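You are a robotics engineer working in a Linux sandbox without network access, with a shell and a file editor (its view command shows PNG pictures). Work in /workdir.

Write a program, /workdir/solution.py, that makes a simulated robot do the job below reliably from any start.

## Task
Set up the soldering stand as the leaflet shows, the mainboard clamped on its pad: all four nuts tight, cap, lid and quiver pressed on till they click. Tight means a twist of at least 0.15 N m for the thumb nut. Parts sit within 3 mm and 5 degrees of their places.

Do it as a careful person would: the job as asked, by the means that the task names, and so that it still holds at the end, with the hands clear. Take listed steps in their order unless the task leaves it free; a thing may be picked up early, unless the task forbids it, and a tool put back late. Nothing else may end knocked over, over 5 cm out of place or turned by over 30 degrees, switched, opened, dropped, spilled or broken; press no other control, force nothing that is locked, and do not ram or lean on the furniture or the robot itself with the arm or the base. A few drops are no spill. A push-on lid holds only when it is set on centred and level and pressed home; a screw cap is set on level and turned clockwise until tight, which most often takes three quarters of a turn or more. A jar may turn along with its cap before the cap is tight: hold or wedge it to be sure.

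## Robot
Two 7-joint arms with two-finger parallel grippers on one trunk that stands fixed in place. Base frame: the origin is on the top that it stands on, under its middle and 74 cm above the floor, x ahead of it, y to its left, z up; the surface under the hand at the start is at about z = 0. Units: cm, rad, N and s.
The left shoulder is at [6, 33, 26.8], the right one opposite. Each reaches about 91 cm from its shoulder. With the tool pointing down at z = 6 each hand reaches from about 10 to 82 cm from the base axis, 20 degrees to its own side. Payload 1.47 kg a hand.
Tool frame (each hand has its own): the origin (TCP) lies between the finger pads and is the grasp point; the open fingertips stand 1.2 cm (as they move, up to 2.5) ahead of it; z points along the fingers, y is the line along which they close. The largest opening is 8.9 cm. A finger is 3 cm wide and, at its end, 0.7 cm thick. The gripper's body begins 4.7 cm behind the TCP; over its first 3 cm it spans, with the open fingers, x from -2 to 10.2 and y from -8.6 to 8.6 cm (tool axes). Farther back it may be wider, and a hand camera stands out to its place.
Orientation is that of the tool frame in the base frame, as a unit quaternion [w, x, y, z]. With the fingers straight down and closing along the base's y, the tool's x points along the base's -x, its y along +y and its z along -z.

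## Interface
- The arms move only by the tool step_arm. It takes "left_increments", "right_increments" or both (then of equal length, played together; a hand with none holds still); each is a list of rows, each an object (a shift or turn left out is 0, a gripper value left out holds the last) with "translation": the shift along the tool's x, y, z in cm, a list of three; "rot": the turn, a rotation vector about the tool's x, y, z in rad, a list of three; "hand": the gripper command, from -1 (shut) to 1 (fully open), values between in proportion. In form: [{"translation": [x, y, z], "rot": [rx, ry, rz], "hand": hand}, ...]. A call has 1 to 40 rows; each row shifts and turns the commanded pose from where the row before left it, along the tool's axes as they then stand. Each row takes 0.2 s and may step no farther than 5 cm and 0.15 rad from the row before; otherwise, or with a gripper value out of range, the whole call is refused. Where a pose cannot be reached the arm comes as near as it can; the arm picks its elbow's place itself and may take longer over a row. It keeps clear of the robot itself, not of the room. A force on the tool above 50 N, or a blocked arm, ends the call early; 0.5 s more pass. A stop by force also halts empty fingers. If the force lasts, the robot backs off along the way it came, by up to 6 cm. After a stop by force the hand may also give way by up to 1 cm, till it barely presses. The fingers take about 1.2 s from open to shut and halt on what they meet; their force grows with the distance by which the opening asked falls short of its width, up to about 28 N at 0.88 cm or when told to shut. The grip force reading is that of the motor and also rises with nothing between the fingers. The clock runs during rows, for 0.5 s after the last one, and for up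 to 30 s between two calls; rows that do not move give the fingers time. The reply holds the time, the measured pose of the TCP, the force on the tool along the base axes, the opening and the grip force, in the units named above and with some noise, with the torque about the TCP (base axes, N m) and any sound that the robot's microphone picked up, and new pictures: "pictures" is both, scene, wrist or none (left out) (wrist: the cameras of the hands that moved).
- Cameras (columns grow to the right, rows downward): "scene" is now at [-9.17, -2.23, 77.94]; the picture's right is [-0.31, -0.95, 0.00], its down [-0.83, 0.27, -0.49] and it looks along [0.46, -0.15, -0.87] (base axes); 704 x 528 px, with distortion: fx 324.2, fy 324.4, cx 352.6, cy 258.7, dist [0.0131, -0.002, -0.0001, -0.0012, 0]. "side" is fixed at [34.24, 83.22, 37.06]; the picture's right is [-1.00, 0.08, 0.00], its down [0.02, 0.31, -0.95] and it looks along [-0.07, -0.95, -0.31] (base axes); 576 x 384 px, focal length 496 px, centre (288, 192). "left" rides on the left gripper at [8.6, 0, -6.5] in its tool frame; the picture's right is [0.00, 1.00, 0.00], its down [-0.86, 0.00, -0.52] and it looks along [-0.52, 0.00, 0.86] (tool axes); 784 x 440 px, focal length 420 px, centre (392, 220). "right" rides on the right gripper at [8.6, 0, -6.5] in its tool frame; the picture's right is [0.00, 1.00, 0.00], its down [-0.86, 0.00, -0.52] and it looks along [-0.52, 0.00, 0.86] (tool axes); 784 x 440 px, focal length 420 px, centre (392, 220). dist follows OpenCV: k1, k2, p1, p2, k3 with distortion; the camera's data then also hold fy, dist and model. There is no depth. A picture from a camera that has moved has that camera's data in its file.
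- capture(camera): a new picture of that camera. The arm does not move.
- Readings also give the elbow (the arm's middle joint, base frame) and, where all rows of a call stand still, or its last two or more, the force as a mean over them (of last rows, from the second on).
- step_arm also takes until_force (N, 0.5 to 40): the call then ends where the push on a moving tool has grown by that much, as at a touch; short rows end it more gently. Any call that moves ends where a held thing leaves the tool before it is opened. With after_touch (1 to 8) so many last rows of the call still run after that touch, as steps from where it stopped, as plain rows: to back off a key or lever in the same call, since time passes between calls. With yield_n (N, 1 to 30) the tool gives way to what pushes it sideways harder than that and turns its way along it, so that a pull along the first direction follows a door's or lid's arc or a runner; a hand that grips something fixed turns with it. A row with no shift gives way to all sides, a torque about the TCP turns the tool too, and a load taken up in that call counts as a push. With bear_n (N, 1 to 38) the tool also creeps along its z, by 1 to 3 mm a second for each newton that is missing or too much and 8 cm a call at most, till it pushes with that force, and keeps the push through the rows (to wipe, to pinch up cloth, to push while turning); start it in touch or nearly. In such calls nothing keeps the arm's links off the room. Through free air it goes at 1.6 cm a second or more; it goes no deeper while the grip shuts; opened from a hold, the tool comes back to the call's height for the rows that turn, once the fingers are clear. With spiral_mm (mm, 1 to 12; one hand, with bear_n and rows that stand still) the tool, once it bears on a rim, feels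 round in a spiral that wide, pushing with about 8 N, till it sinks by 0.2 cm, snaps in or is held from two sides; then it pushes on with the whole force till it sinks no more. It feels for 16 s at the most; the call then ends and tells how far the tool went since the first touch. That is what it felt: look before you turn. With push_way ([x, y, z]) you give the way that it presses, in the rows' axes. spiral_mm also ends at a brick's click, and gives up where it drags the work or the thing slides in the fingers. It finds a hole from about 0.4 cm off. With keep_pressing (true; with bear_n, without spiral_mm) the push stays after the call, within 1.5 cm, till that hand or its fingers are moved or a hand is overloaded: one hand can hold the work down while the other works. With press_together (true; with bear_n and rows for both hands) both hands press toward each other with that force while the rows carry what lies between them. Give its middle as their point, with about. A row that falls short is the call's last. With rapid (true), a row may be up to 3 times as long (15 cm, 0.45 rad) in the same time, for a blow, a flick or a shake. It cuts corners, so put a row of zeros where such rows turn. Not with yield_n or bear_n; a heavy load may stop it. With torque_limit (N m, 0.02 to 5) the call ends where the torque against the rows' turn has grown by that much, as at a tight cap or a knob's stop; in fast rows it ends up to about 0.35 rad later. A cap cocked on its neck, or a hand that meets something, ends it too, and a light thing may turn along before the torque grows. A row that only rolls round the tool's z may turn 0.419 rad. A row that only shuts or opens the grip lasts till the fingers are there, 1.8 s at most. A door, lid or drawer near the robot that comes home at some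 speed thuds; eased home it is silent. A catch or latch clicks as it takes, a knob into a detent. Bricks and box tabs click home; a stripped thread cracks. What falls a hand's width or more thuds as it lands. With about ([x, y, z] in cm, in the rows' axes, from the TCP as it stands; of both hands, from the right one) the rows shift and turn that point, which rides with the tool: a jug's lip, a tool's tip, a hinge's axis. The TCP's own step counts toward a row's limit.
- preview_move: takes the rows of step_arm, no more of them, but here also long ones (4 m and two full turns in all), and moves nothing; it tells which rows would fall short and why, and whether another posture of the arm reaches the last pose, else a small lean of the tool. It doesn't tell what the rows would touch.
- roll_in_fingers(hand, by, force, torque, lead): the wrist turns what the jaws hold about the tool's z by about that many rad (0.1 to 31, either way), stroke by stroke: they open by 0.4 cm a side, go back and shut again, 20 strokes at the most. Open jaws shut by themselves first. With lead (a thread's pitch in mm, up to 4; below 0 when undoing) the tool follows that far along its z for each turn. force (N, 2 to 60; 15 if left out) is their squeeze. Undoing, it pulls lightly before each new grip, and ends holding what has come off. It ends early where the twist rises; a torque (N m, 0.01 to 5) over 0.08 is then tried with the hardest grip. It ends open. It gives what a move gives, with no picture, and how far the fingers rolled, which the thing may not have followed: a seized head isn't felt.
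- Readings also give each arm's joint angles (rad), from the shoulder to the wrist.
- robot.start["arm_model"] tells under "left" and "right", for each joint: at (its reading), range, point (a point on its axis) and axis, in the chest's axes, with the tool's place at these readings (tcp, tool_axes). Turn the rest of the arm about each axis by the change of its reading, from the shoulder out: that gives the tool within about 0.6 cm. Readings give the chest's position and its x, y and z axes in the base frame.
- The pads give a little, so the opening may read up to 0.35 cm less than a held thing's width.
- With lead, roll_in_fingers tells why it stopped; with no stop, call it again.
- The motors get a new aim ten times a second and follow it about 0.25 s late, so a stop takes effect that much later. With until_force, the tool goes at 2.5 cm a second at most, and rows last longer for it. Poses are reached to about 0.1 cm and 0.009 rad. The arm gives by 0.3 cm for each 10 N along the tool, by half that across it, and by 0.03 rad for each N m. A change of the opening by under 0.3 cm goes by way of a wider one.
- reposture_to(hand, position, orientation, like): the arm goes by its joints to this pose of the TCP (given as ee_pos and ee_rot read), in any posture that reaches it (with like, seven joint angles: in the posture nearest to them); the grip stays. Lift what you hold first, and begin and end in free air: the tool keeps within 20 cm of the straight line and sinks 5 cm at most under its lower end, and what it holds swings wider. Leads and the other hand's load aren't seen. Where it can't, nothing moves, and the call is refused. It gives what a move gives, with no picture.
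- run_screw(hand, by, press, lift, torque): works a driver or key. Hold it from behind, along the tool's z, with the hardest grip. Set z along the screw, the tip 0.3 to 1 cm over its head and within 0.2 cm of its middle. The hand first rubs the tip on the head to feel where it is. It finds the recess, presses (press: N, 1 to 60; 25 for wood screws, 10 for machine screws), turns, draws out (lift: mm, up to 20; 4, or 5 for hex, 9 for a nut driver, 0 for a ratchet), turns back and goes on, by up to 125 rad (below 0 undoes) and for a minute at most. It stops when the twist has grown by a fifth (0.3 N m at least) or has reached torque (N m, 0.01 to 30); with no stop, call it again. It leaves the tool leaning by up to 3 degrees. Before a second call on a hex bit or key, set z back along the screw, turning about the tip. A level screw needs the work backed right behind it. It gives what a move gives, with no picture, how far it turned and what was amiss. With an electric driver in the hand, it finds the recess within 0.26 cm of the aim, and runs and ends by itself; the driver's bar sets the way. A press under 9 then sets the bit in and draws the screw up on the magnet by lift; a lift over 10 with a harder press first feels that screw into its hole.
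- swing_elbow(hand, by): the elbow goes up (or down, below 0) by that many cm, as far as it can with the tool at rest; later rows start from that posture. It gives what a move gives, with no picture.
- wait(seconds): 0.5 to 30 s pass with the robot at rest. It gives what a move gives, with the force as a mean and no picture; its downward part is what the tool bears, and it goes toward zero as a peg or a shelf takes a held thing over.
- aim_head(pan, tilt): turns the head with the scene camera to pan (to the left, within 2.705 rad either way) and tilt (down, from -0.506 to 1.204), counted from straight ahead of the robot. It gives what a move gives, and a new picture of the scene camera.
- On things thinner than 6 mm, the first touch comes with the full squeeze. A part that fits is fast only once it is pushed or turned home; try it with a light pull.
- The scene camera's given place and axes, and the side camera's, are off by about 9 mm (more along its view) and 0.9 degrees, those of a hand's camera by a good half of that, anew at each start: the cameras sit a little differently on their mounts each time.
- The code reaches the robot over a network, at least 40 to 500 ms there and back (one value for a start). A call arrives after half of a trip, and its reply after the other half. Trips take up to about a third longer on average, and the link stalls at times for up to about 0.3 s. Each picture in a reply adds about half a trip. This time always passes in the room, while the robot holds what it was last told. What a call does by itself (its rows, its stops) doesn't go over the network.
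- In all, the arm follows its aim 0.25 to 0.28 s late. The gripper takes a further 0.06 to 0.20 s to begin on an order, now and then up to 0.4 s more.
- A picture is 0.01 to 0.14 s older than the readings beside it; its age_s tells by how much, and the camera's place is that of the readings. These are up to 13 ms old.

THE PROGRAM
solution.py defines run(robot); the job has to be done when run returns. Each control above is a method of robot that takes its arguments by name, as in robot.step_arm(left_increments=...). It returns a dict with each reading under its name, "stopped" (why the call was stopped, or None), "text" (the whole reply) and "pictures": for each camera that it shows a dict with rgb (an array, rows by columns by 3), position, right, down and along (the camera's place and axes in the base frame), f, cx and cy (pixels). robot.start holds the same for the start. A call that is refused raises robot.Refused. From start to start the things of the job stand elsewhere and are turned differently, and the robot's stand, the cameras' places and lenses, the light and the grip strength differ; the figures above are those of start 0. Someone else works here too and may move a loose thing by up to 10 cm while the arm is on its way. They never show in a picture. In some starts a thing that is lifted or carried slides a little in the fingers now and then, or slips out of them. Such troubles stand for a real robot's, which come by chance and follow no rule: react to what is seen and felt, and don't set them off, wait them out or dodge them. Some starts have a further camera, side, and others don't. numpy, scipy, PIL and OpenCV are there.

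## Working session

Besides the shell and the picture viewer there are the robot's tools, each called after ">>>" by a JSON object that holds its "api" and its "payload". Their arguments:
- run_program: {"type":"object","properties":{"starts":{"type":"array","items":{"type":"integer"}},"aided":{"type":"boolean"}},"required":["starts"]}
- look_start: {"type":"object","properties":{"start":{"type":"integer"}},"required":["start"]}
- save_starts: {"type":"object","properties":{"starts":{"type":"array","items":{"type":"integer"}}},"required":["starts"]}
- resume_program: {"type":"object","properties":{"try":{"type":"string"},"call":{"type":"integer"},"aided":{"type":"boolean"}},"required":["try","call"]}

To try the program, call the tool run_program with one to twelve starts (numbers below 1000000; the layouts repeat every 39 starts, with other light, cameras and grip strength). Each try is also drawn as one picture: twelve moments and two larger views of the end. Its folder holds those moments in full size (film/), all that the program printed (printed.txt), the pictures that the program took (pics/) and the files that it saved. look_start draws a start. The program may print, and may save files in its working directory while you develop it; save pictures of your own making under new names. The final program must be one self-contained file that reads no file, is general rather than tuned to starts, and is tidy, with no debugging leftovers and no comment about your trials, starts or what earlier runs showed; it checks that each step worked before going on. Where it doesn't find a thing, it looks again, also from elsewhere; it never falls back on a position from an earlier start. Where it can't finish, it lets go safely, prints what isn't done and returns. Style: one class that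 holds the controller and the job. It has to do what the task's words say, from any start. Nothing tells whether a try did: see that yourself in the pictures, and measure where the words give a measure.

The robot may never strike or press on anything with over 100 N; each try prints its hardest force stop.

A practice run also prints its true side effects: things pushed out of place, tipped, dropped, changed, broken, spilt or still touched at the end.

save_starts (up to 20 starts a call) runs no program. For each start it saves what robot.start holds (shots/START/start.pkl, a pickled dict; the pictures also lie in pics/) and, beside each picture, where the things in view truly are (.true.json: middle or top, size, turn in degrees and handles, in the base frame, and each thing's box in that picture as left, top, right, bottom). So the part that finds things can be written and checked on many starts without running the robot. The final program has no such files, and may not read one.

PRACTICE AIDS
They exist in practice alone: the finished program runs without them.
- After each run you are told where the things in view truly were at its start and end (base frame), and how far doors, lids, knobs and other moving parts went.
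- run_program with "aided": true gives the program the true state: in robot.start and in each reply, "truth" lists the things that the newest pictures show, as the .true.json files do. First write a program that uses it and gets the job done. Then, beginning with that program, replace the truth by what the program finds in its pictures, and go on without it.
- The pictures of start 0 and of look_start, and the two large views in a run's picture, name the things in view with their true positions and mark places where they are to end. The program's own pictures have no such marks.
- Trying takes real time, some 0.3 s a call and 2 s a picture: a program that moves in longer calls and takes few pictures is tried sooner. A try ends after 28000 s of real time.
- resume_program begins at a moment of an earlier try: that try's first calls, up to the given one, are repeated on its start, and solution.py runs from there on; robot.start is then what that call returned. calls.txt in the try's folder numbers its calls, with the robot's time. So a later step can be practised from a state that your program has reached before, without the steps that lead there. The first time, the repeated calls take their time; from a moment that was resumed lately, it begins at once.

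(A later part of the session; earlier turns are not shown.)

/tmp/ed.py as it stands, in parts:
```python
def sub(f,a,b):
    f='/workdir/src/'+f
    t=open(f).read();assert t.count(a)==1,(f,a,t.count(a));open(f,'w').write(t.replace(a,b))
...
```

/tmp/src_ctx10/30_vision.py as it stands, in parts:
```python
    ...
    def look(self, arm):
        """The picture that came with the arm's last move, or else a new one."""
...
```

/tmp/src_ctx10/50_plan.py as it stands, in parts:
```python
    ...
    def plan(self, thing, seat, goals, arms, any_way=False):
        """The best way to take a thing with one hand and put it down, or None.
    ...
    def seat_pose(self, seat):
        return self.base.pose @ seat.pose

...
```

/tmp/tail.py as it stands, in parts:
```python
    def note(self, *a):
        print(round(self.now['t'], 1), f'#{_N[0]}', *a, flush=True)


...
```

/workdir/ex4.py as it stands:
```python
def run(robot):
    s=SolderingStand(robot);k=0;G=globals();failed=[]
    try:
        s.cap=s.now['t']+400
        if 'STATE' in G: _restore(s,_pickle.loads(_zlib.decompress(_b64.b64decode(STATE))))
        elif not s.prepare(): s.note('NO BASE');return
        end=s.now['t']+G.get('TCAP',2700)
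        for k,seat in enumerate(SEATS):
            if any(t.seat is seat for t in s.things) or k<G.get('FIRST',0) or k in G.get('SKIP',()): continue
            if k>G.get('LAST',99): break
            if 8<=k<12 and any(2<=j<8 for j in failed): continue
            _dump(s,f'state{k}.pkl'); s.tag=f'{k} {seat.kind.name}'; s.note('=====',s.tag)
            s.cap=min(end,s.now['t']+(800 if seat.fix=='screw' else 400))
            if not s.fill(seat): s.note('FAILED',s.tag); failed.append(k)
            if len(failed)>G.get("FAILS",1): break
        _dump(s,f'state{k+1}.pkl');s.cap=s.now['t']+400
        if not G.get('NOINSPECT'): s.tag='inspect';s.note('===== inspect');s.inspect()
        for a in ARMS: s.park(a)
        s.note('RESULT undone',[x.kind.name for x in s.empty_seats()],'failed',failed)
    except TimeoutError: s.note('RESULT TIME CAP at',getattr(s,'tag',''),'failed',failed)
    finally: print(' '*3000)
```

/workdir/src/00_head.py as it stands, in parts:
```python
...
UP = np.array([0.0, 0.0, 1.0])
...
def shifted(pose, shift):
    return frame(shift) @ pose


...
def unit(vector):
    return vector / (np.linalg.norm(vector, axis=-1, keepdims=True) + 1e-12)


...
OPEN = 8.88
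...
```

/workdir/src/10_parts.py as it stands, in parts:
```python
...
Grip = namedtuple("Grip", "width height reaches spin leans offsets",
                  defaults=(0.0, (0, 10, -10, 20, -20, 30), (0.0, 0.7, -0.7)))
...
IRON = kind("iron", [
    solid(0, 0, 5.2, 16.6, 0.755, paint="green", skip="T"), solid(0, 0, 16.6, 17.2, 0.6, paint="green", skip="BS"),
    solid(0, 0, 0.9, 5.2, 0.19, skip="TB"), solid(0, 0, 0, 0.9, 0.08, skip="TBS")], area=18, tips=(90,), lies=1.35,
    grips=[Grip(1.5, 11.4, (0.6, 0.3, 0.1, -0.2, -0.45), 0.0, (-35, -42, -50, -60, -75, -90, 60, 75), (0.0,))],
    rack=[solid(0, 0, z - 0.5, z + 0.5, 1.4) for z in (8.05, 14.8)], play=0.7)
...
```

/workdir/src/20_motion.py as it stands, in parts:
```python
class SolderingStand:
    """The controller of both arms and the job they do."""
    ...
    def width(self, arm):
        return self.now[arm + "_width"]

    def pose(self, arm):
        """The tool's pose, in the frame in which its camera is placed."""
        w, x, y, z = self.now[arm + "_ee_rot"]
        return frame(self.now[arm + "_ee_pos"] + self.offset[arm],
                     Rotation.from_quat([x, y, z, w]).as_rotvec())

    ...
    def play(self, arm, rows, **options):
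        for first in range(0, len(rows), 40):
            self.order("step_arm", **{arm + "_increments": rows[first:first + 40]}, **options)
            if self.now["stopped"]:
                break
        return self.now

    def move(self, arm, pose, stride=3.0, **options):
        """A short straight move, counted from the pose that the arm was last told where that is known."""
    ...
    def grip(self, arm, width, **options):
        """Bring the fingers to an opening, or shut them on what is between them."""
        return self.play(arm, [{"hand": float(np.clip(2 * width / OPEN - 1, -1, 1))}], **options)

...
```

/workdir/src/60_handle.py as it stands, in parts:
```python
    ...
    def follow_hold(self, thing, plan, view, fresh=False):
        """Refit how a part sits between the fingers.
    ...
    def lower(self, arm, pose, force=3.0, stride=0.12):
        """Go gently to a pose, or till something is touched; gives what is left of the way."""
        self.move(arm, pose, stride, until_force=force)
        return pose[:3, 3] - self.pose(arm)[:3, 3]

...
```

```bash
cd /workdir; for n in 161 160; do echo == $n; sed -n '/===== 19/,$p' runs/021_start$n/printed.txt | cut -c1-230 | head -48; done
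```

```text
== 161
168.2 #73 ===== 19 iron
180.3 #79 locate base [32.36 -1.73  0.07] 0 0.81
192.1 #83 locate iron [ 45.24 -37.3    2.18] 90 0.77
192.1 #83 plan iron right direct 3.29 [-11.01   0.     4.87] lean 75 slants [15, 50] to [ 36.3 -13.8   3. ] 25 
201.6 #86 follow iron [ 0.03  0.02 -0.  ] -0.002 0.7
208.0 #89 hold iron [-0.44  0.01  2.09] change [-0.05  0.01 -0.  ] [ 0.    -0.003  0.001] 0.69
211.2 #93 G shut 0.0 dt0.8 (1.48, 27.6, None) [(1.48, 28.4), (1.48, 27.9), (1.48, 28.3)] ["right joints allow a turn about the tool's z of: [6.283, -0.524]"]
216.2 #98 G from open 1.7 dt1.1 (1.65, 0.0, None) [(1.65, 0.1), (1.65, 0.0), (1.65, 0.1)] ["right joints allow a turn about the tool's z of: [6.283, -0.524]"]
220.7 #103 G from open 1.55 dt1.2 (1.58, 0.0, None) [(1.58, 0.1), (1.58, 0.0), (1.58, 0.0)] ["right joints allow a turn about the tool's z of: [6.283, -0.524]"]
225.0 #108 G from open 1.5 dt0.9 (1.5, 0.7, None) [(1.5, 0.6), (1.5, 0.6), (1.5, 1.2)] ["right joints allow a turn about the tool's z of: [6.283, -0.524]"]
229.5 #113 G from open 1.45 dt1.0 (1.47, 0.1, None) [(1.47, 0.1), (1.47, 0.0), (1.47, 0.1)] ["right joints allow a turn about the tool's z of: [6.283, -0.524]"]
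234.2 #118 G from open 1.4 dt1.4 (1.49, 2.2, None) [(1.49, 2.4), (1.49, 1.8), (1.49, 2.1)] ["right joints allow a turn about the tool's z of: [6.283, -0.524]"]
238.5 #123 G from open 1.3 dt1.0 (1.48, 4.6, None) [(1.48, 4.4), (1.48, 5.1), (1.48, 5.0)] ["right joints allow a turn about the tool's z of: [6.283, -0.524]"]
243.0 #128 G from open 1.2 dt1.0 (1.45, 7.9, None) [(1.45, 7.6), (1.45, 7.5), (1.45, 7.9)] ["right joints allow a turn about the tool's z of: [6.283, -0.524]"]
247.6 #133 G from shut 1.5 dt1.3 (1.49, 0.0, None) [(1.49, 0.0), (1.49, 0.1), (1.49, 0.1)] ["right joints allow a turn about the tool's z of: [6.283, -0.524]"]
252.4 #138 G from shut 1.45 dt1.3 (1.47, 1.3, None) [(1.47, 1.5), (1.47, 1.2), (1.47, 0.9)] ["right joints allow a turn about the tool's z of: [6.283, -0.524]"]
257.2 #143 G from shut 1.4 dt1.3 (1.47, 1.8, None) [(1.47, 2.0), (1.47, 2.0), (1.47, 2.2)] ["right joints allow a turn about the tool's z of: [6.283, -0.524]"]
262.0 #148 G from shut 1.3 dt1.3 (1.47, 4.3, None) [(1.47, 4.1), (1.47, 4.6), (1.47, 3.7)] ["right joints allow a turn about the tool's z of: [6.283, -0.524]"]
267.5 #154 G up 0.0 dt0.8 (1.47, 27.6, None) [(1.47, 28.1), (1.47, 28.1), (1.47, 27.6)] ["right joints allow a turn about the tool's z of: [6.283, -0.524]"]
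272.0 #159 G lifted 1.4 dt1.3 (1.47, 2.2, None) [(1.47, 3.0), (1.47, 2.4), (1.47, 2.6)] ["right joints allow a turn about the tool's z of: [6.283, -0.524]"]
274.0 #161 hold iron [-0.44  0.01  2.44] change [ 0.01 -0.    0.35] [-0.001 -0.008 -0.002] 0.65
280.8 #165 hold iron [-0.43  0.02  2.49] change [0.   0.01 0.05] [-0.     0.003 -0.   ] 0.74
280.8 #165 follow base [0.01 0.04 0.  ] -0.001 0.76
280.8 #165 target 4.0 asked 1.331 tool y in tube [-1.  0.  0.] tool z [-0.   -0.97 -0.25]
284.6 #169 G mouth 1.3306595148116542 dt1.4 (1.47, 4.2, None) [(1.47, 4.8), (1.47, 4.5), (1.47, 4.6)] ["right joints allow a turn about the tool's z of: [5.934, -0.175]"]
285.3 #170 hold iron [-0.43  0.02  2.49] change [ 0.  0. -0.] [-0.  0. -0.] 0.75
287.2 #171 P over [ 0.04 -0.07  6.05] F [-1.1 -1.6 -0.2] 4.5 None 
290.6 #172 P in [ 0.05 -0.09  4.02] F [ 0.2 -0.8  1.4] 4.7 None 
292.5 #173 P deeper [ 0.04 -0.19  3.  ] F [-0.4 -0.6  0.8] 4.6 None 
294.5 #174 P deeper [ 0.06 -0.16  1.93] F [-0.6  0.3 -0.9] 4.4 None 
296.3 #175 P deeper [ 0.03 -0.19  1.19] F [-0.8  1.   0.9] 4.4 None 
297.9 #176 P deeper [ 0.02 -0.11  0.48] F [-0.  -0.2  0.7] 4.6 None 
301.3 #179 follow iron [-1.11 -0.01 -0.  ] 0.002 0.68
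301.3 #179 follow base [-0.05 -0.03 -0.  ] 0.001 0.67
301.3 #179 follow iron [-1.17  0.01 -0.  ] 0.002 0.65
301.3 #179 follow base [-0.  0. -0.] -0.0 0.67
313.2 #185 examine iron [-0.42 -0.03 -0.29] 3.6 0.54
315.0 #186 RESULT undone ['pad', 'mainboard', 'spacer', 'spacer', 'spacer', 'spacer', 'bar', 'bar', 'nut', 'nut', 'nut', 'nut', 'tin', 'reel', 'cap', 'wiper', 'pot', 'lid'] failed []
                                                                                                                                                                                                                                      
== 160
193.7 #69 ===== 19 iron
210.7 #75 locate base [ 29.82 -27.35   0.08] 0 0.88
224.2 #79 locate iron [ 40.33 -62.3    2.09] 90 0.75
224.2 #79 plan iron right direct 2.1 [8.73 0.   9.25] lean 50 slants [40, 25] to [ 32.1 -39.8   2.9] 25 
234.6 #82 follow iron [-0.02  0.04 -0.  ] 0.001 0.77
242.3 #85 hold iron [0.3  0.   2.19] change [ 0.03  0.   -0.  ] [-0.001  0.001  0.001] 0.72
247.2 #89 G shut 0.0 dt1.4 (1.49, 27.9, None) [(1.49, 27.8), (1.49, 27.9), (1.49, 28.2)] ["right joints allow a turn about the tool's z of: [5.585, -0.524]"]
253.7 #94 G from open 1.7 dt1.4 (1.67, 0.2, None) [(1.67, 0.1), (1.67, 0.1), (1.67, 0.0)] ["right joints allow a turn about the tool's z of: [5.585, -0.524]"]
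260.2 #99 G from open 1.55 dt1.5 (1.58, 0.1, None) [(1.58, 0.1), (1.58, 0.1), (1.58, 0.1)] ["right joints allow a turn about the tool's z of: [5.585, -0.524]"]
266.6 #104 G from open 1.5 dt1.5 (1.49, 0.5, None) [(1.49, 0.2), (1.49, 0.2), (1.49, 0.4)] ["right joints allow a turn about the tool's z of: [5.585, -0.524]"]
273.0 #109 G from open 1.45 dt1.4 (1.48, 0.1, None) [(1.48, 0.1), (1.48, 0.0), (1.48, 0.0)] ["right joints allow a turn about the tool's z of: [5.585, -0.524]"]
279.4 #114 G from open 1.4 dt1.4 (1.46, 1.8, None) [(1.46, 2.7), (1.46, 1.7), (1.46, 2.4)] ["right joints allow a turn about the tool's z of: [5.585, -0.524]"]
286.0 #119 G from open 1.3 dt1.5 (1.5, 4.8, None) [(1.5, 4.6), (1.5, 5.1), (1.5, 5.1)] ["right joints allow a turn about the tool's z of: [5.585, -0.524]"]
292.6 #124 G from open 1.2 dt1.8 (1.5, 10.1, None) [(1.5, 10.0), (1.5, 9.9), (1.5, 10.4)] ["right joints allow a turn about the tool's z of: [5.585, -0.524]"]
299.2 #129 G from shut 1.5 dt1.7 (1.52, 0.0, None) [(1.52, 0.0), (1.52, 0.0), (1.52, 0.0)] ["right joints allow a turn about the tool's z of: [5.585, -0.524]"]
306.1 #134 G from shut 1.45 dt1.7 (1.48, 0.0, None) [(1.48, 0.2), (1.48, 0.6), (1.48, 0.2)] ["right joints allow a turn about the tool's z of: [5.585, -0.524]"]
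312.9 #139 G from shut 1.4 dt1.7 (1.48, 1.8, None) [(1.48, 2.3), (1.48, 2.0), (1.48, 1.7)] ["right joints allow a turn about the tool's z of: [5.585, -0.524]"]
319.8 #144 G from shut 1.3 dt1.6 (1.48, 5.4, None) [(1.48, 5.3), (1.48, 6.1), (1.48, 5.5)] ["right joints allow a turn about the tool's z of: [5.585, -0.524]"]
327.5 #150 G up 0.0 dt1.1 (1.48, 28.1, None) [(1.48, 27.4), (1.48, 28.1), (1.48, 28.4)] ["right joints allow a turn about the tool's z of: [5.585, -0.524]"]
334.4 #155 G lifted 1.4 dt2.1 (1.48, 1.5, None) [(1.48, 1.2), (1.48, 1.5), (1.48, 1.5)] ["right joints allow a turn about the tool's z of: [5.585, -0.524]"]
337.4 #157 hold iron [0.3  0.   2.25] change [-0.   -0.    0.06] [ 0.    -0.004 -0.   ] 0.64
347.0 #161 hold iron [0.19 0.   2.41] change [-0.11 -0.    0.16] [ 0.002 -0.047 -0.002] 0.67
347.0 #161 follow base [-0.04  0.04 -0.  ] 0.001 0.69
347.0 #161 target 1.5 asked 1.419 tool y in tube [ 1. -0.  0.] tool z [-0.   -0.74 -0.68]
352.6 #165 G mouth 1.4192570381475929 dt2.0 (1.45, 0.1, None) [(1.45, 0.0), (1.45, 0.1), (1.45, 0.2)] ["right joints allow a turn about the tool's z of: [4.712, -4.538]"]
353.8 #166 hold iron [ 0.19 -0.    2.42] change [-0.   -0.01  0.  ] [ 0.014 -0.    -0.015] 0.07
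356.2 #167 P over [-0.01 -0.07  6.04] F [-0.3  0.6 -0.5] 0.1 None 
359.9 #168 P in [-0.08 -0.05  3.98] F [0.3 1.3 0.4] 0.1 None 
362.3 #169 P deeper [ 0.05 -0.02  2.93] F [ 0.   0.8 -0.2] 0.0 None 
364.6 #170 P deeper [ 0.01 -0.08  1.86] F [-0.5  0.4 -1.2] 0.1 None 
366.8 #171 P deeper [ 0.01 -0.07  1.02] F [-0.   1.4 -0.6] 0.1 None 
368.8 #172 P deeper [-0.01 -0.15  0.39] F [-0.1  1.4 -0.1] 0.1 None 
373.9 #175 follow iron [-0.21 -0.12 -0.  ] -0.019 0.14
373.9 #175 follow base [ 0.02 -0.01  0.02] -0.001 0.79
373.9 #175 follow iron [-0.78 -0.29  0.  ] -0.017 0.11
373.9 #175 follow base [ 0.   -0.    0.01] 0.0 0.79
389.0 #181 examine iron [ 0.31  0.02 -0.26] 0.7 0.26
402.2 #185 locate iron [ 13.59 -42.96   2.47] 90 0.22
402.2 #185     iron [ 29.4 -44.2   2.1] 90 0.58
402.2 #185     iron [ 29.4 -44.7   2.1] 90 0.52
415.1 #190 locate iron [  7.02 -43.04   0.65] 89 0.59
415.1 #190 plan iron right detour 2.14 [-11.23   0.     4.7 ] lean 80 slants [9, 10] to [  2.6 -70.6   0.8] 90 
428.9 #194 follow iron [-0.06  0.08 -0.  ] -0.005 0.52
436.9 #197 hold iron [-0.47 -0.    2.65] change [-0. -0.  0.] [0.001 0.01  0.004] 0.59
472.3 #212 locate iron [ 21.93 -81.89   0.9 ] 90 0.73
472.3 #212 plan iron right direct 5.86 [9.87 0.   8.42] lean 60 slants [30, 35] to [ 32.2 -39.8   2.9] 25 
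484.2 #216 follow iron [ 0.01 -0.02 -0.  ] -0.004 0.8
492.0 #219 hold iron [ 0.45 -0.01  2.93] change [-0.02 -0.01 -0.  ] [ 0.004  0.    -0.007] 0.66
```

```bash
cd /workdir; for n in 160 161 162 165 166 167 168 170 172 173 175 178; do echo == $n; sed -n '/===== 19/,$p' runs/021_start$n/printed.txt | sed 's/\["right joints.*//;s/\["left joints.*//' | awk '/from open 1.4 |from open 1.3 |from open 1.2 |from shut 1.4 |from shut 1.3 /{printf "%s/%s:%s ", $5,$6,$9; next} /G lifted/{print ""; print $4,$5,$7,$8; g=1; next} g&&/hold iron|target|G mouth|plan|FELL|pop/{c++; if(c<7) print}' | cut -c1-150; done
```

```text
== 160
open/1.4:1.8, open/1.3:4.8, open/1.2:10.1, shut/1.4:1.8, shut/1.3:5.4, 
lifted 1.4 (1.48, 1.5,
337.4 #157 hold iron [0.3  0.   2.25] change [-0.   -0.    0.06] [ 0.    -0.004 -0.   ] 0.64
347.0 #161 hold iron [0.19 0.   2.41] change [-0.11 -0.    0.16] [ 0.002 -0.047 -0.002] 0.67
347.0 #161 target 1.5 asked 1.419 tool y in tube [ 1. -0.  0.] tool z [-0.   -0.74 -0.68]
352.6 #165 G mouth 1.4192570381475929 dt2.0 (1.45, 0.1, None) [(1.45, 0.0), (1.45, 0.1), (1.45, 0.2)] 
353.8 #166 hold iron [ 0.19 -0.    2.42] change [-0.   -0.01  0.  ] [ 0.014 -0.    -0.015] 0.07
415.1 #190 plan iron right detour 2.14 [-11.23   0.     4.7 ] lean 80 slants [9, 10] to [  2.6 -70.6   0.8] 90 
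== 161
open/1.4:2.2, open/1.3:4.6, open/1.2:7.9, shut/1.4:1.8, shut/1.3:4.3, 
lifted 1.4 (1.47, 2.2,
274.0 #161 hold iron [-0.44  0.01  2.44] change [ 0.01 -0.    0.35] [-0.001 -0.008 -0.002] 0.65
280.8 #165 hold iron [-0.43  0.02  2.49] change [0.   0.01 0.05] [-0.     0.003 -0.   ] 0.74
280.8 #165 target 4.0 asked 1.331 tool y in tube [-1.  0.  0.] tool z [-0.   -0.97 -0.25]
284.6 #169 G mouth 1.3306595148116542 dt1.4 (1.47, 4.2, None) [(1.47, 4.8), (1.47, 4.5), (1.47, 4.6)] 
285.3 #170 hold iron [-0.43  0.02  2.49] change [ 0.  0. -0.] [-0.  0. -0.] 0.75
== 162
open/1.4:1.4, open/1.3:4.0, open/1.2:8.8, shut/1.4:1.4, shut/1.3:5.7, 
lifted 1.4 (1.45, 2.2,
276.0 #159 hold iron [0.14 0.01 2.22] change [-0.09  0.    0.04] [ 0.    -0.024 -0.   ] 0.73
283.9 #163 hold iron [0.15 0.01 2.26] change [0.   0.   0.05] [ 0.002  0.    -0.003] 0.7
283.9 #163 target 1.5 asked 1.402 tool y in tube [1. 0. 0.] tool z [ 0.   -0.75 -0.66]
287.8 #167 G mouth 1.4023539862314012 dt1.5 (1.35, 0.1, None) [(1.35, 0.2), (1.35, 0.0), (1.35, 0.1)] 
288.6 #168 hold iron [0.15 0.02 2.25] change [-0.    0.   -0.01] [-0.01   0.     0.011] 0.33
340.2 #192 plan iron right direct 3.16 [9.87 0.   7.62] lean 60 slants [32, 35] to [ 36.8 -34.3   2.9] 25 
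== 165
open/1.4:2.5, open/1.3:5.3, open/1.2:8.1, shut/1.4:1.8, shut/1.3:4.8, 
lifted 1.4 (1.52, 3.0,
297.3 #159 hold iron [-0.5  -0.    2.33] change [ 0.01 -0.    0.34] [-0.    -0.006 -0.   ] 0.67
309.7 #163 hold iron [-0.49  0.02  2.34] change [0.   0.02 0.01] [-0.     0.005 -0.001] 0.72
309.7 #163 target 1.5 asked 1.456 tool y in tube [-1.  0. -0.] tool z [-0.   -0.97 -0.26]
314.4 #167 G mouth 1.456210483377524 dt1.7 (1.48, 0.1, None) [(1.48, 0.1), (1.48, 0.0), (1.48, 0.1)] 
315.4 #168 hold iron [-0.29  0.02  2.  ] change [ 0.21  0.   -0.34] [ 0.002 -0.085  0.009] 0.25
378.1 #193 plan iron right direct 6.48 [9.87 0.   8.42] lean 60 slants [29, 35] to [ 31.8 -19.2   3. ] 25 
== 166
open/1.4:2.4, open/1.3:5.0, open/1.2:7.6, shut/1.4:1.6, shut/1.3:4.5, 
lifted 1.4 (1.48, 2.7,
335.2 #163 hold iron [-0.43  0.    2.34] change [ 0.01 -0.01  0.37] [ 0.001 -0.008  0.004] 0.71
346.2 #168 hold iron [-0.43  0.01  2.37] change [0.   0.01 0.03] [-0.     0.003 -0.001] 0.76
346.2 #168 target 4.0 asked 1.331 tool y in tube [-1.  0.  0.] tool z [-0.   -0.97 -0.26]
351.6 #172 G mouth 1.3305580159433126 dt1.9 (1.48, 4.8, None) [(1.48, 4.2), (1.48, 4.2), (1.48, 5.1)] 
352.7 #173 hold iron [-0.42  0.01  2.37] change [0. 0. 0.] [-0.     0.004 -0.   ] 0.77
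== 167
open/1.4:1.9, open/1.3:4.9, open/1.2:7.0, shut/1.4:2.3, shut/1.3:3.9, 
lifted 1.4 (1.44, 0.9,
258.7 #161 hold iron [-0.57  0.01  2.41] change [ 0.01 -0.    0.38] [ 0.001 -0.012  0.005] 0.77
266.2 #166 hold iron [-0.57  0.01  2.45] change [0.   0.   0.05] [-0.     0.005 -0.   ] 0.78
266.2 #166 target 4.0 asked 1.321 tool y in tube [-1. -0.  0.] tool z [ 0.   -0.97 -0.25]
269.9 #170 G mouth 1.3208084320330327 dt1.4 (1.44, 4.1, None) [(1.44, 4.0), (1.44, 4.4), (1.44, 4.2)] 
270.7 #171 hold iron [-0.57  0.01  2.46] change [0. 0. 0.] [-0.     0.004 -0.   ] 0.81
== 168
open/1.4:2.9, open/1.3:4.4, open/1.2:7.7, shut/1.4:2.4, shut/1.3:4.7, 
lifted 1.4 (1.47, 0.6,
278.1 #159 hold iron [ 0.38 -0.01  2.12] change [-0.   0.  -0.1] [-0.002 -0.004  0.003] 0.76
287.1 #164 hold iron [0.38 0.02 2.11] change [-0.    0.03 -0.01] [ 0.002 -0.001 -0.003] 0.67
287.1 #164 target 1.5 asked 1.414 tool y in tube [1. 0. 0.] tool z [ 0.   -0.87 -0.5 ]
291.4 #168 G mouth 1.4142560814633225 dt1.6 (1.42, 0.1, None) [(1.42, 0.0), (1.42, 0.0), (1.42, 0.0)] 
292.3 #169 hold iron [0.38 0.02 2.08] change [-0.    0.   -0.02] [-0.002 -0.001  0.003] 0.17
346.7 #193 plan iron right detour 0.87 [11.93  0.   -0.16] lean 100 slants [5, 10] to [ 12.  -83.9   0.8] 90 
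== 170
open/1.4:2.3, open/1.3:4.6, open/1.2:7.6, shut/1.4:1.2, shut/1.3:4.1, 
lifted 1.4 (1.49, 2.9,
286.0 #163 hold iron [-0.43 -0.    2.33] change [ 0.01 -0.01  0.32] [ 0.001 -0.016  0.003] 0.7
293.0 #167 hold iron [-0.42  0.    2.41] change [0.   0.01 0.07] [-0.     0.008 -0.001] 0.77
293.0 #167 target 1.5 asked 1.457 tool y in tube [-1. -0.  0.] tool z [ 0.   -0.97 -0.25]
297.1 #171 G mouth 1.457230267183357 dt1.6 (1.39, 0.1, None) [(1.39, 0.0), (1.39, 0.0), (1.39, 0.1)] 
297.9 #172 hold iron [-0.43  0.01  3.16] change [-0.    0.    0.76] [-0.003  0.011 -0.012] 0.47
353.1 #196 plan iron left direct 3.46 [-11.01   0.     4.87] lean 75 slants [19, 50] to [ 36.6 -14.2   2.9] 25 
== 172
open/1.4:2.0, open/1.3:5.1, open/1.2:10.6, shut/1.4:2.9, shut/1.3:7.0, 
lifted 1.4 (1.48, 2.7,
316.0 #185 hold iron [-0.52  0.01  2.42] change [0.01 0.01 0.41] [-0.001 -0.008 -0.004] 0.72
323.0 #189 hold iron [-0.52  0.02  2.4 ] change [-0.    0.   -0.03] [0.001 0.021 0.005] 0.77
323.0 #189 target 1.5 asked 1.42 tool y in tube [-1.    0.    0.01] tool z [-0.   -0.96 -0.26]
326.8 #193 G mouth 1.4197138937879679 dt1.4 (1.45, 0.0, None) [(1.45, 0.2), (1.45, 0.0), (1.45, 0.0)] 
327.6 #194 hold iron [-0.52  0.02  2.41] change [ 0.   -0.    0.01] [0.011 0.001 0.041] 0.16
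381.7 #218 plan iron left direct 3.55 [-11.01   0.     4.87] lean 75 slants [21, 50] to [ 39.  -13.9   2.9] 25 
== 173
open/1.4:1.5, open/1.3:4.3, open/1.2:5.9, shut/1.4:1.5, shut/1.3:3.6, 
lifted 1.4 (1.48, 2.7,
324.8 #161 hold iron [-0.48  0.02  2.31] change [ 0.01 -0.    0.33] [ 0.001 -0.015  0.004] 0.7
332.9 #165 hold iron [-0.47  0.02  2.35] change [0.   0.   0.04] [-0.001  0.002 -0.003] 0.74
332.9 #165 target 2.5 asked 1.379 tool y in tube [-1. -0. -0.] tool z [ 0.   -0.97 -0.25]
337.9 #169 G mouth 1.3788956251024087 dt1.7 (1.36, 0.1, None) [(1.36, 0.0), (1.36, 0.0), (1.36, 0.1)] 
339.0 #170 hold iron [-0.47  0.06  2.37] change [0.   0.05 0.02] [-0.009 -0.001 -0.035] 0.28
399.9 #194 plan iron left direct 5.47 [-11.01   0.     5.17] lean 75 slants [25, 50] to [ 36.9 -14.2   2.9] 25 
== 175
open/1.4:2.2, open/1.3:5.2, open/1.2:5.8, shut/1.4:2.3, shut/1.3:4.0, 
lifted 1.4 (1.48, 2.3,
369.3 #185 hold iron [0.37 0.   2.22] change [-0.    0.01  0.03] [ 0. -0. -0.] 0.69
378.8 #189 hold iron [ 0.37 -0.01  3.13] change [-0.   -0.01  0.91] [ 0.003 -0.001 -0.003] 0.68
378.8 #189 target 4.0 asked 1.337 tool y in tube [ 1. -0.  0.] tool z [ 0.   -0.77 -0.64]
383.9 #193 G mouth 1.3369412846145008 dt1.9 (1.32, 0.0, None) [(1.32, 0.1), (1.32, 0.0), (1.32, 0.0)] 
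384.9 #194 hold iron [ 0.37 -0.01  3.13] change [ 0.  0. -0.] [-0.001  0.     0.002] 0.33
444.6 #218 plan iron right detour 1.87 [11.41  0.   -1.98] lean 110 slants [15, 20] to [ 66.4 -50.6   0.8] 90 
== 178
open/1.4:1.8, open/1.3:5.4, open/1.2:7.9, shut/1.4:2.1, shut/1.3:4.4, 
lifted 1.4 (1.49, 1.1,
309.5 #162 hold iron [-0.4   0.01  2.33] change [ 0.01 -0.    0.3 ] [ 0.    -0.01   0.001] 0.68
319.9 #167 hold iron [-0.4   0.02  2.37] change [0.   0.01 0.04] [-0.001  0.004 -0.002] 0.76
319.9 #167 target 4.0 asked 1.331 tool y in tube [-1.  0.  0.] tool z [-0.   -0.97 -0.25]
324.4 #171 G mouth 1.3306595148116542 dt1.4 (1.49, 3.8, None) [(1.49, 4.7), (1.49, 4.4), (1.49, 4.6)] 
325.4 #172 hold iron [-0.4   0.02  2.37] change [0.   0.01 0.  ] [-0.     0.001 -0.001] 0.75
```

```bash
cd /workdir/tools; cat > /tmp/e1.py <<'EOF'
from ed import *
sub('10_parts.py','Grip(1.5, 11.4, (0.6, 0.3, 0.1, -0.2, -0.45)','Grip(1.5, 11.4, (1.3, 0.9, 0.6, 0.3, 0.1, -0.2, -0.45)')
EOF
python3 /tmp/e1.py; cd ..
cat > ex7.py <<'EOF'

_ins=SolderingStand.insert;_lift=SolderingStand.lift
def _soft(self,arm,mode,w):
    H=lambda w:2*w/OPEN-1
    if mode=='stage': rows=[{'hand':H(v)} for v in (w-.7,w-.35,w)]
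    elif mode=='ramp': rows=[{'hand':H(v),'translation':[0,0,.011*(-1)**k]} for k,v in enumerate(np.linspace(.6,w,10))]+[{}]*3
    else: rows=[{'hand':H(w)}]
    self.play(arm,rows,pictures='wrist')
    self.note('G',mode,w,self.width(arm),self.now[arm+'_gripper_force'],self.now['stopped'])
def _lift2(self,plan):
    if plan.seat is not None and plan.seat.kind is IRON and not hasattr(self,'curve'):
        arm=plan.arm;self.curve=[];held=self.held;pick=self.pose(arm);hold=plan.hold
        for mode,w in (('stage',1.37),('stage',1.41),('ramp',1.37),('ramp',1.41)):
            self.held=None
            self.move(arm,shifted(pick,UP*.45),.2);_soft(self,arm,mode,w)
            self.follow_hold(held,plan,self.look(arm));plan.hold=hold
            self.grip(arm,2.2) if False else 0
            self.move(arm,pick,.2);self.grip(arm,2.2);self.grip(arm,0.)
        self.held=held;self.follow_hold(held,plan,self.look(arm))
    return _lift(self,plan)
SolderingStand.lift=_lift2
def _probe(self, plan):
    if plan.seat.kind is not IRON: return _ins(self, plan)
    arm,put,R=plan.arm,plan.end@plan.hold,self.seat_pose(plan.seat)[:3,:3]
    k=int(abs(self.robot.start['left_ee_pos'][0])*100);w=(1.3,1.34)[k%2]
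    self.note('tool y in tube',(R.T@put[:3,1]).round(2),'tool z',(R.T@put[:3,2]).round(2))
    _soft(self,arm,'stage',w)
    self.follow_hold(self.held,plan,self.look(arm)) if self.held else 0
    put=shifted(put,.06*R[:,1]);side=unit(np.cross(R[:,2],put[:3,1]))
    def go(tag,d,a,b,stride=.2):
        self.lower(arm,shifted(put,R[:,2]*d+side*a+put[:3,1]*b),2.5,stride)
        short=((self.pose(arm)-put)[:3,3]@R)
        if tag or self.now['stopped'] or self.now.get('heard'): self.note('P',tag,d,(a,b),short.round(2),str(self.now['stopped'])[:20],self.now.get('heard') or '')
        if 'pop' in (self.now.get('heard') or '') or not self.held: raise TimeoutError
        return short[2]
    s=1 if k//2%2 else -1
    for a,b in ((0,0),(.3*s,0),(0,0),(-.3*s,0),(0,.2),(0,-.2),(0,.35),(0,-.35),(0,0),(.45*s,0),(0,0),(-.45*s,0),(-.7*s,0),(-.3*s,0),(0,0)):
        go('',6.0,a,b)
        if go('',4.0,a,b)<4.4:
            go('',2.5,a,b);go('ok',1.0,a,b);go('',6.0,a,b,.4)
    d=(3.2,2.4,1.6)[k//4%3];go('release',d,0,0)
    self.grip(arm,2.6,pictures='both');self.play(arm,[{}]*5,pictures='both')
    self.move(arm,shifted(self.pose(arm),-put[:3,2]*5),1.);raise TimeoutError
SolderingStand.insert=_probe
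EOF
cat ex4.py ex7.py > /tmp/ex.py; sed -i 's/else 400))/else 600))/' /tmp/ex.py; ./mk.sh /tmp/ex.py "" "FIRST=18;NOINSPECT=1;FAILS=0;TCAP=520"
```

```text
(no output)
```

>>> {"api": "run_program", "payload": {"starts": [160,161,162,165,167,168,173,178]}}

```text
start 160: the program ran to its end; ended at 507 s after 191 calls; force stops 0; side effects: none; picture: runs/022_start160/film.png
truly, at the start (base frame, cm): soldering stand base middle [29.8, -27.3, 2.4], turned -95.0 degrees; small heat pad middle [44.3, 12.3, 0.9], turned -140.0 degrees; customer mainboard middle [22.6, -4.3, 1.5], turned -90.0 degrees; black spacer middle [17.8, -16.7, 0.5], turned 138.0 degrees; black spacer middle [43.8, -16.8, 0.5], turned -123.0 degrees; black spacer middle [42.9, -24.3, 0.5], turned -137.0 degrees; black spacer middle [44.7, -41.0, 0.5], turned -15.0 degrees; clamp bar middle [39.2, 0.5, 1.6], turned 0.0 degrees; clamp bar middle [43.8, 0.5, 1.6], turned 0.0 degrees; large solder reel middle [18.9, -50.2, 1.9], turned 165.0 degrees; sealed rosin tin middle [30.8, -49.7, 1.4], turned -171.0 degrees; brass wool pot middle [55.5, -56.0, 1.4], turned 22.0 degrees; tip wiper middle [31.0, -70.2, 0.7], turned -41.0 degrees; cordless iron middle [31.7, -62.3, 2.1], turned -90.0 degrees; thumb nut middle [31.8, 1.0, 1.2], turned -23.0 degrees; thumb nut middle [38.6, -8.1, 1.2], turned -7.0 degrees
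truly, at the end (base frame, cm): soldering stand base middle [29.8, -27.3, 2.4], turned -95.0 degrees; small heat pad middle [44.3, 12.3, 0.9], turned -140.0 degrees; customer mainboard middle [22.6, -4.3, 1.5], turned -90.0 degrees; black spacer middle [17.8, -16.7, 0.5], turned 138.0 degrees; black spacer middle [43.8, -16.8, 0.5], turned -123.0 degrees; black spacer middle [42.9, -24.3, 0.5], turned -137.0 degrees; black spacer middle [44.7, -41.0, 0.5], turned -15.0 degrees; clamp bar middle [39.2, 0.5, 1.6], turned 0.0 degrees; clamp bar middle [43.8, 0.5, 1.6], turned 0.0 degrees; large solder reel middle [18.9, -50.2, 1.9], turned 165.0 degrees; sealed rosin tin middle [30.8, -49.7, 1.4], turned -171.0 degrees; tip wiper middle [31.0, -70.2, 0.7], turned -41.0 degrees; cordless iron middle [20.4, -46.9, 1.4], turned 66.0 degrees; thumb nut middle [31.8, 1.0, 1.2], turned -23.0 degrees; thumb nut middle [38.6, -8.1, 1.2], turned -7.0 degrees; thumb nut middle [25.0, 14.5, 0.7], turned -19.0 degrees

start 161: the program ran to its end; ended at 416 s after 150 calls; force stops 0; side effects: none; picture: runs/022_start161/film.png
truly, at the start (base frame, cm): soldering stand base middle [32.4, -1.7, 2.4], turned -88.0 degrees; small heat pad middle [57.0, 29.6, 0.5], turned 108.0 degrees; customer mainboard middle [27.6, 20.7, 1.5], turned -90.0 degrees; black spacer middle [21.4, -1.2, 0.5], turned 32.0 degrees; black spacer middle [43.2, 4.5, 0.5], turned 107.0 degrees; black spacer middle [52.8, 39.4, 0.5], turned -96.0 degrees; black spacer middle [43.1, -6.4, 0.5], turned -100.0 degrees; clamp bar middle [44.2, 25.5, 1.6], turned 0.0 degrees; clamp bar middle [48.8, 25.5, 1.6], turned 0.0 degrees; large solder reel middle [28.1, -21.3, 1.9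], turned -68.0 degrees; sealed rosin tin middle [29.5, -30.8, 1.4], turned 5.0 degrees; brass wool pot middle [12.7, 0.3, 1.4], turned 69.0 degrees; tip wiper middle [45.5, -15.3, 0.7], turned 105.0 degrees; cordless iron middle [36.7, -37.3, 2.1], turned -90.0 degrees; thumb nut middle [40.3, 38.4, 0.7], turned 9.0 degrees; thumb nut middle [26.5, 40.9, 0.7], turned 170.0 degrees
truly, at the end (base frame, cm): soldering stand base middle [32.4, -1.7, 2.4], turned -88.0 degrees; small heat pad middle [57.0, 29.6, 0.5], turned 108.0 degrees; customer mainboard middle [27.6, 20.7, 1.5], turned -90.0 degrees; black spacer middle [21.4, -1.2, 0.5], turned 32.0 degrees; black spacer middle [43.2, 4.5, 0.5], turned 107.0 degrees; black spacer middle [52.8, 39.4, 0.5], turned -96.0 degrees; black spacer middle [43.1, -6.4, 0.5], turned -100.0 degrees; clamp bar middle [44.2, 25.5, 1.6], turned 0.0 degrees; clamp bar middle [48.8, 25.5, 1.6], turned 0.0 degrees; large solder reel middle [28.1, -21.3, 1.9], turned -68.0 degrees; sealed rosin tin middle [29.5, -30.8, 1.4], turned 5.0 degrees; brass wool pot middle [12.7, 0.3, 1.4], turned 69.0 degrees; tip wiper middle [45.5, -15.3, 0.7], turned 105.0 degrees; cordless iron middle [36.7, -37.3, 2.1], turned -90.0 degrees; thumb nut middle [40.3, 38.4, 0.7], turned 9.0 degrees; thumb nut middle [26.5, 40.9, 0.7], turned 170.0 degrees

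start 162: the program ran to its end; ended at 415 s after 186 calls; force stops 0; side effects: none; picture: runs/022_start162/film.png
truly, at the start (base frame, cm): soldering stand base middle [33.3, -22.0, 2.4], turned -90.0 degrees; small heat pad middle [24.3, 15.7, 1.0], turned -1.0 degrees; customer mainboard middle [27.1, 1.2, 1.5], turned -91.0 degrees; black spacer middle [47.3, -17.6, 0.5], turned -32.0 degrees; black spacer middle [40.8, 4.9, 1.0], turned 81.0 degrees; black spacer middle [23.6, 9.7, 1.0], turned -174.0 degrees; black spacer middle [26.0, 6.7, 1.0], turned -20.0 degrees; clamp bar middle [43.8, 5.7, 1.6], turned -1.0 degrees; clamp bar middle [48.4, 5.6, 1.6], turned -1.0 degrees; large solder reel middle [29.2, -45.2, 1.9], turned -134.0 degrees; sealed rosin tin middle [34.8, -71.3, 0.9], turned -99.0 degrees; brass wool pot middle [15.7, -25.5, 1.4], turned 160.0 degrees; tip wiper middle [15.6, -49.4, 1.0], turned 79.0 degrees; cordless iron middle [30.7, -58.8, 2.1], turned -90.0 degrees; thumb nut middle [49.8, -10.5, 0.7], turned -75.0 degrees; thumb nut middle [56.3, 9.0, 0.7], turned 87.0 degrees
truly, at the end (base frame, cm): soldering stand base middle [33.3, -22.0, 2.4], turned -90.0 degrees; small heat pad middle [24.3, 15.7, 1.0], turned -1.0 degrees; customer mainboard middle [27.1, 1.2, 1.5], turned -91.0 degrees; black spacer middle [47.3, -17.6, 0.5], turned -32.0 degrees; black spacer middle [40.8, 4.9, 1.0], turned 81.0 degrees; black spacer middle [23.6, 9.7, 1.0], turned -174.0 degrees; black spacer middle [26.0, 6.7, 1.0], turned -20.0 degrees; clamp bar middle [43.8, 5.7, 1.6], turned -1.0 degrees; clamp bar middle [48.4, 5.6, 1.6], turned -1.0 degrees; large solder reel middle [29.2, -45.2, 1.9], turned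 -134.0 degrees; sealed rosin tin middle [34.8, -71.3, 0.9], turned -99.0 degrees; brass wool pot middle [15.7, -25.5, 1.4], turned 160.0 degrees; tip wiper middle [15.6, -49.4, 1.0], turned 80.0 degrees; cordless iron middle [15.5, -36.6, 1.8], turned -114.0 degrees; thumb nut middle [49.8, -10.5, 0.7], turned -75.0 degrees; thumb nut middle [56.3, 9.0, 0.7], turned 87.0 degrees

start 165: the program ran to its end; ended at 431 s after 178 calls; force stops 0; side effects: none; picture: runs/022_start165/film.png
truly, at the start (base frame, cm): soldering stand base middle [28.3, -7.0, 2.4], turned -90.0 degrees; small heat pad middle [26.1, 29.7, 1.0], turned -112.0 degrees; customer mainboard middle [22.6, 15.7, 1.5], turned -90.0 degrees; black spacer middle [37.8, 33.8, 0.5], turned 119.0 degrees; black spacer middle [41.1, 3.4, 0.5], turned -101.0 degrees; black spacer middle [45.2, 2.8, 0.5], turned 142.0 degrees; black spacer middle [12.4, 20.6, 0.5], turned 76.0 degrees; clamp bar middle [39.2, 20.5, 1.6], turned 0.0 degrees; clamp bar middle [43.8, 20.5, 1.6], turned 0.0 degrees; large solder reel middle [41.3, -18.8, 1.4], turned 5.0 degrees; sealed rosin tin middle [52.3, -34.8, 0.9], turned -158.0 degrees; brass wool pot middle [10.6, -0.5, 1.4], turned -158.0 degrees; tip wiper middle [33.9, -31.7, 1.2], turned 161.0 degrees; cordless iron middle [31.7, -42.3, 2.1], turned -90.0 degrees; thumb nut middle [35.4, 23.9, 1.2], turned 83.0 degrees; thumb nut middle [51.9, 25.0, 0.7], turned 137.0 degrees
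truly, at the end (base frame, cm): soldering stand base middle [28.3, -7.0, 2.4], turned -90.0 degrees; small heat pad middle [26.1, 29.7, 1.0], turned -112.0 degrees; customer mainboard middle [22.6, 15.7, 1.5], turned -90.0 degrees; black spacer middle [37.8, 33.8, 0.5], turned 119.0 degrees; black spacer middle [41.1, 3.4, 0.5], turned -101.0 degrees; black spacer middle [45.2, 2.8, 0.5], turned 142.0 degrees; black spacer middle [12.4, 20.6, 0.5], turned 76.0 degrees; clamp bar middle [39.2, 20.5, 1.6], turned 0.0 degrees; clamp bar middle [43.8, 20.5, 1.6], turned 0.0 degrees; large solder reel middle [41.3, -18.8, 1.4], turned 5.0 degrees; sealed rosin tin middle [52.3, -34.8, 0.9], turned -158.0 degrees; brass wool pot middle [10.6, -0.5, 1.4], turned -158.0 degrees; tip wiper middle [33.9, -31.7, 1.2], turned 161.0 degrees; cordless iron middle [25.3, -19.2, 12.8], turned -21.0 degrees; thumb nut middle [35.4, 23.9, 1.2], turned 83.0 degrees; thumb nut middle [51.9, 25.0, 0.7], turned 137.0 degrees

start 167: the program ran to its end; ended at 415 s after 194 calls; force stops 0; side effects: none; picture: runs/022_start167/film.png
truly, at the start (base frame, cm): soldering stand base middle [32.3, 8.3, 2.4], turned -90.0 degrees; small heat pad middle [21.6, 47.0, 0.8], turned -13.0 degrees; customer mainboard middle [27.6, 30.7, 1.5], turned -90.0 degrees; black spacer middle [16.8, 21.5, 0.5], turned 164.0 degrees; black spacer middle [22.2, 23.2, 0.5], turned -62.0 degrees; black spacer middle [29.7, 36.6, 1.0], turned -73.0 degrees; black spacer middle [52.4, 47.9, 0.5], turned 131.0 degrees; clamp bar middle [44.2, 35.5, 1.6], turned 0.0 degrees; clamp bar middle [48.8, 35.5, 1.6], turned 0.0 degrees; large solder reel middle [40.6, -14.0, 1.9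], turned 73.0 degrees; sealed rosin tin middle [48.9, -2.4, 0.9], turned 176.0 degrees; brass wool pot middle [57.0, -19.7, 1.4], turned -68.0 degrees; tip wiper middle [37.2, -36.7, 0.7], turned 176.0 degrees; cordless iron middle [36.7, -27.3, 2.1], turned -90.0 degrees; thumb nut middle [37.9, 26.7, 1.2], turned 133.0 degrees; thumb nut middle [34.4, 32.4, 1.2], turned -169.0 degrees
truly, at the end (base frame, cm): soldering stand base middle [32.3, 8.3, 2.4], turned -90.0 degrees; small heat pad middle [21.6, 47.0, 0.8], turned -13.0 degrees; customer mainboard middle [27.6, 30.7, 1.5], turned -90.0 degrees; black spacer middle [16.8, 21.5, 0.5], turned 164.0 degrees; black spacer middle [22.2, 23.2, 0.5], turned -62.0 degrees; black spacer middle [29.7, 36.6, 1.0], turned -73.0 degrees; black spacer middle [52.4, 47.9, 0.5], turned 131.0 degrees; clamp bar middle [44.2, 35.5, 1.6], turned 0.0 degrees; clamp bar middle [48.8, 35.5, 1.6], turned 0.0 degrees; large solder reel middle [40.6, -14.0, 1.9], turned 73.0 degrees; sealed rosin tin middle [48.9, -2.4, 0.9], turned 176.0 degrees; brass wool pot middle [57.0, -19.7, 1.4], turned -68.0 degrees; tip wiper middle [37.2, -36.7, 0.7], turned 176.0 degrees; cordless iron middle [22.0, -4.2, 1.1], turned -88.0 degrees; thumb nut middle [37.9, 26.7, 1.2], turned 133.0 degrees; thumb nut middle [34.4, 32.4, 1.2], turned -169.0 degrees

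start 168: the program ran to its end; ended at 327 s after 149 calls; force stops 0; side effects: st iron is still touched; picture: runs/022_start168/film.png
truly, at the start (base frame, cm): soldering stand base middle [33.7, -27.7, 2.4], turned -90.0 degrees; small heat pad middle [55.2, 6.6, 0.8], turned -55.0 degrees; customer mainboard middle [27.7, -5.2, 1.5], turned -88.0 degrees; black spacer middle [25.2, 15.1, 0.5], turned 53.0 degrees; black spacer middle [19.8, -25.1, 0.5], turned -105.0 degrees; black spacer middle [46.9, 7.3, 1.0], turned 99.0 degrees; black spacer middle [33.0, 14.3, 0.5], turned -23.0 degrees; clamp bar middle [44.1, 0.2, 1.6], turned 2.0 degrees; clamp bar middle [48.7, 0.4, 1.6], turned 2.0 degrees; large solder reel middle [48.5, -39.9, 1.4], turned -171.0 degrees; sealed rosin tin middle [57.8, -55.6, 0.9], turned -166.0 degrees; brass wool pot middle [40.5, -51.4, 1.9], turned -147.0 degrees; tip wiper middle [18.5, -33.2, 0.7], turned 172.0 degrees; cordless iron middle [36.7, -62.3, 2.1], turned -90.0 degrees; thumb nut middle [54.7, 17.1, 0.7], turned 11.0 degrees; thumb nut middle [37.6, 15.0, 0.7], turned 55.0 degrees
truly, at the end (base frame, cm): soldering stand base middle [33.7, -27.7, 2.4], turned -90.0 degrees; small heat pad middle [55.2, 6.6, 0.8], turned -55.0 degrees; customer mainboard middle [27.7, -5.2, 1.5], turned -88.0 degrees; black spacer middle [25.2, 15.1, 0.5], turned 53.0 degrees; black spacer middle [19.8, -25.1, 0.5], turned -105.0 degrees; black spacer middle [46.9, 7.3, 1.0], turned 99.0 degrees; black spacer middle [33.0, 14.3, 0.5], turned -23.0 degrees; clamp bar middle [44.1, 0.2, 1.6], turned 2.0 degrees; clamp bar middle [48.7, 0.4, 1.6], turned 2.0 degrees; large solder reel middle [48.5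, -39.9, 1.4], turned -171.0 degrees; sealed rosin tin middle [57.8, -55.6, 0.9], turned -166.0 degrees; brass wool pot middle [40.5, -51.3, 1.9], turned -148.0 degrees; tip wiper middle [18.5, -33.2, 0.7], turned 172.0 degrees; cordless iron middle [32.4, -39.6, 12.9], turned -81.0 degrees; thumb nut middle [54.7, 17.1, 0.7], turned 11.0 degrees; thumb nut middle [37.6, 15.0, 0.7], turned 55.0 degrees

start 173: the program ran to its end; ended at 438 s after 176 calls; force stops 0; side effects: none; picture: runs/022_start173/film.png
truly, at the start (base frame, cm): soldering stand base middle [33.3, -2.0, 2.4], turned -90.0 degrees; small heat pad middle [17.6, 34.5, 1.0], turned -103.0 degrees; customer mainboard middle [19.3, 22.1, 1.5], turned -82.0 degrees; black spacer middle [48.1, 4.1, 0.5], turned 115.0 degrees; black spacer middle [21.7, -8.3, 0.5], turned -163.0 degrees; black spacer middle [47.0, 14.0, 0.5], turned -157.0 degrees; black spacer middle [19.5, 10.0, 0.5], turned -74.0 degrees; clamp bar middle [35.1, 29.2, 1.6], turned 8.0 degrees; clamp bar middle [39.6, 29.9, 1.6], turned 8.0 degrees; large solder reel middle [39.3, -21.7, 1.9], turned 37.0 degrees; sealed rosin tin middle [26.1, -31.1, 1.4], turned 75.0 degrees; brass wool pot middle [23.6, -23.8, 1.9], turned 46.0 degrees; tip wiper middle [31.8, -20.8, 1.2], turned -122.0 degrees; cordless iron middle [36.7, -37.3, 2.1], turned -90.0 degrees; thumb nut middle [29.9, 29.6, 1.2], turned 178.0 degrees; thumb nut middle [44.5, -1.4, 0.7], turned 151.0 degrees
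truly, at the end (base frame, cm): soldering stand base middle [33.3, -2.0, 2.4], turned -90.0 degrees; small heat pad middle [17.6, 34.5, 1.0], turned -103.0 degrees; customer mainboard middle [19.3, 22.1, 1.5], turned -82.0 degrees; black spacer middle [48.1, 4.1, 0.5], turned 115.0 degrees; black spacer middle [21.7, -8.3, 0.5], turned -163.0 degrees; black spacer middle [47.0, 14.0, 0.5], turned -157.0 degrees; black spacer middle [19.5, 10.0, 0.5], turned -74.0 degrees; clamp bar middle [35.1, 29.2, 1.6], turned 8.0 degrees; clamp bar middle [39.6, 29.9, 1.6], turned 8.0 degrees; large solder reel middle [39.3, -21.7, 1.9], turned 37.0 degrees; sealed rosin tin middle [26.1, -31.1, 1.4], turned 75.0 degrees; brass wool pot middle [23.6, -23.8, 1.9], turned 46.0 degrees; tip wiper middle [31.8, -20.8, 1.2], turned -122.0 degrees; cordless iron middle [23.5, -14.3, 1.6], turned -87.0 degrees; thumb nut middle [29.9, 29.6, 1.2], turned 178.0 degrees; thumb nut middle [44.5, -1.4, 0.7], turned 151.0 degrees

start 178: the program ran to its end; ended at 475 s after 196 calls; force stops 0; side effects: none; picture: runs/022_start178/film.png
truly, at the start (base frame, cm): soldering stand base middle [33.3, 8.0, 2.4], turned -90.0 degrees; small heat pad middle [27.5, 39.7, 1.0], turned -90.0 degrees; customer mainboard middle [27.6, 30.7, 1.5], turned -90.0 degrees; black spacer middle [56.4, 42.9, 0.5], turned -84.0 degrees; black spacer middle [13.9, 22.8, 0.5], turned -116.0 degrees; black spacer middle [47.1, 22.8, 0.5], turned 35.0 degrees; black spacer middle [20.6, 23.4, 0.5], turned 52.0 degrees; clamp bar middle [44.2, 35.5, 1.6], turned 0.0 degrees; clamp bar middle [48.8, 35.5, 1.6], turned 0.0 degrees; large solder reel middle [27.2, -36.0, 1.4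], turned 128.0 degrees; sealed rosin tin middle [9.2, -17.3, 0.9], turned -34.0 degrees; brass wool pot middle [17.3, -8.5, 1.4], turned 85.0 degrees; tip wiper middle [32.4, -10.9, 1.2], turned -72.0 degrees; cordless iron middle [37.4, -26.5, 2.1], turned -90.0 degrees; thumb nut middle [20.0, 30.4, 0.7], turned 11.0 degrees; thumb nut middle [48.2, 18.4, 0.7], turned -136.0 degrees
truly, at the end (base frame, cm): soldering stand base middle [33.3, 8.0, 2.4], turned -90.0 degrees; small heat pad middle [27.5, 39.7, 1.0], turned -90.0 degrees; customer mainboard middle [27.6, 30.7, 1.5], turned -90.0 degrees; black spacer middle [56.4, 42.9, 0.5], turned -84.0 degrees; black spacer middle [13.9, 22.8, 0.5], turned -116.0 degrees; black spacer middle [47.1, 22.8, 0.5], turned 35.0 degrees; black spacer middle [20.6, 23.4, 0.5], turned 52.0 degrees; clamp bar middle [44.2, 35.5, 1.6], turned 0.0 degrees; clamp bar middle [48.8, 35.5, 1.6], turned 0.0 degrees; large solder reel middle [27.2, -36.0, 1.4], turned 128.0 degrees; sealed rosin tin middle [9.2, -17.3, 0.9], turned -34.0 degrees; brass wool pot middle [17.3, -8.5, 1.4], turned 85.0 degrees; tip wiper middle [32.4, -11.0, 1.2], turned -72.0 degrees; cordless iron middle [23.5, -4.1, 1.6], turned -89.0 degrees; thumb nut middle [20.0, 30.4, 0.7], turned 11.0 degrees; thumb nut middle [48.2, 18.4, 0.7], turned -136.0 degrees
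```

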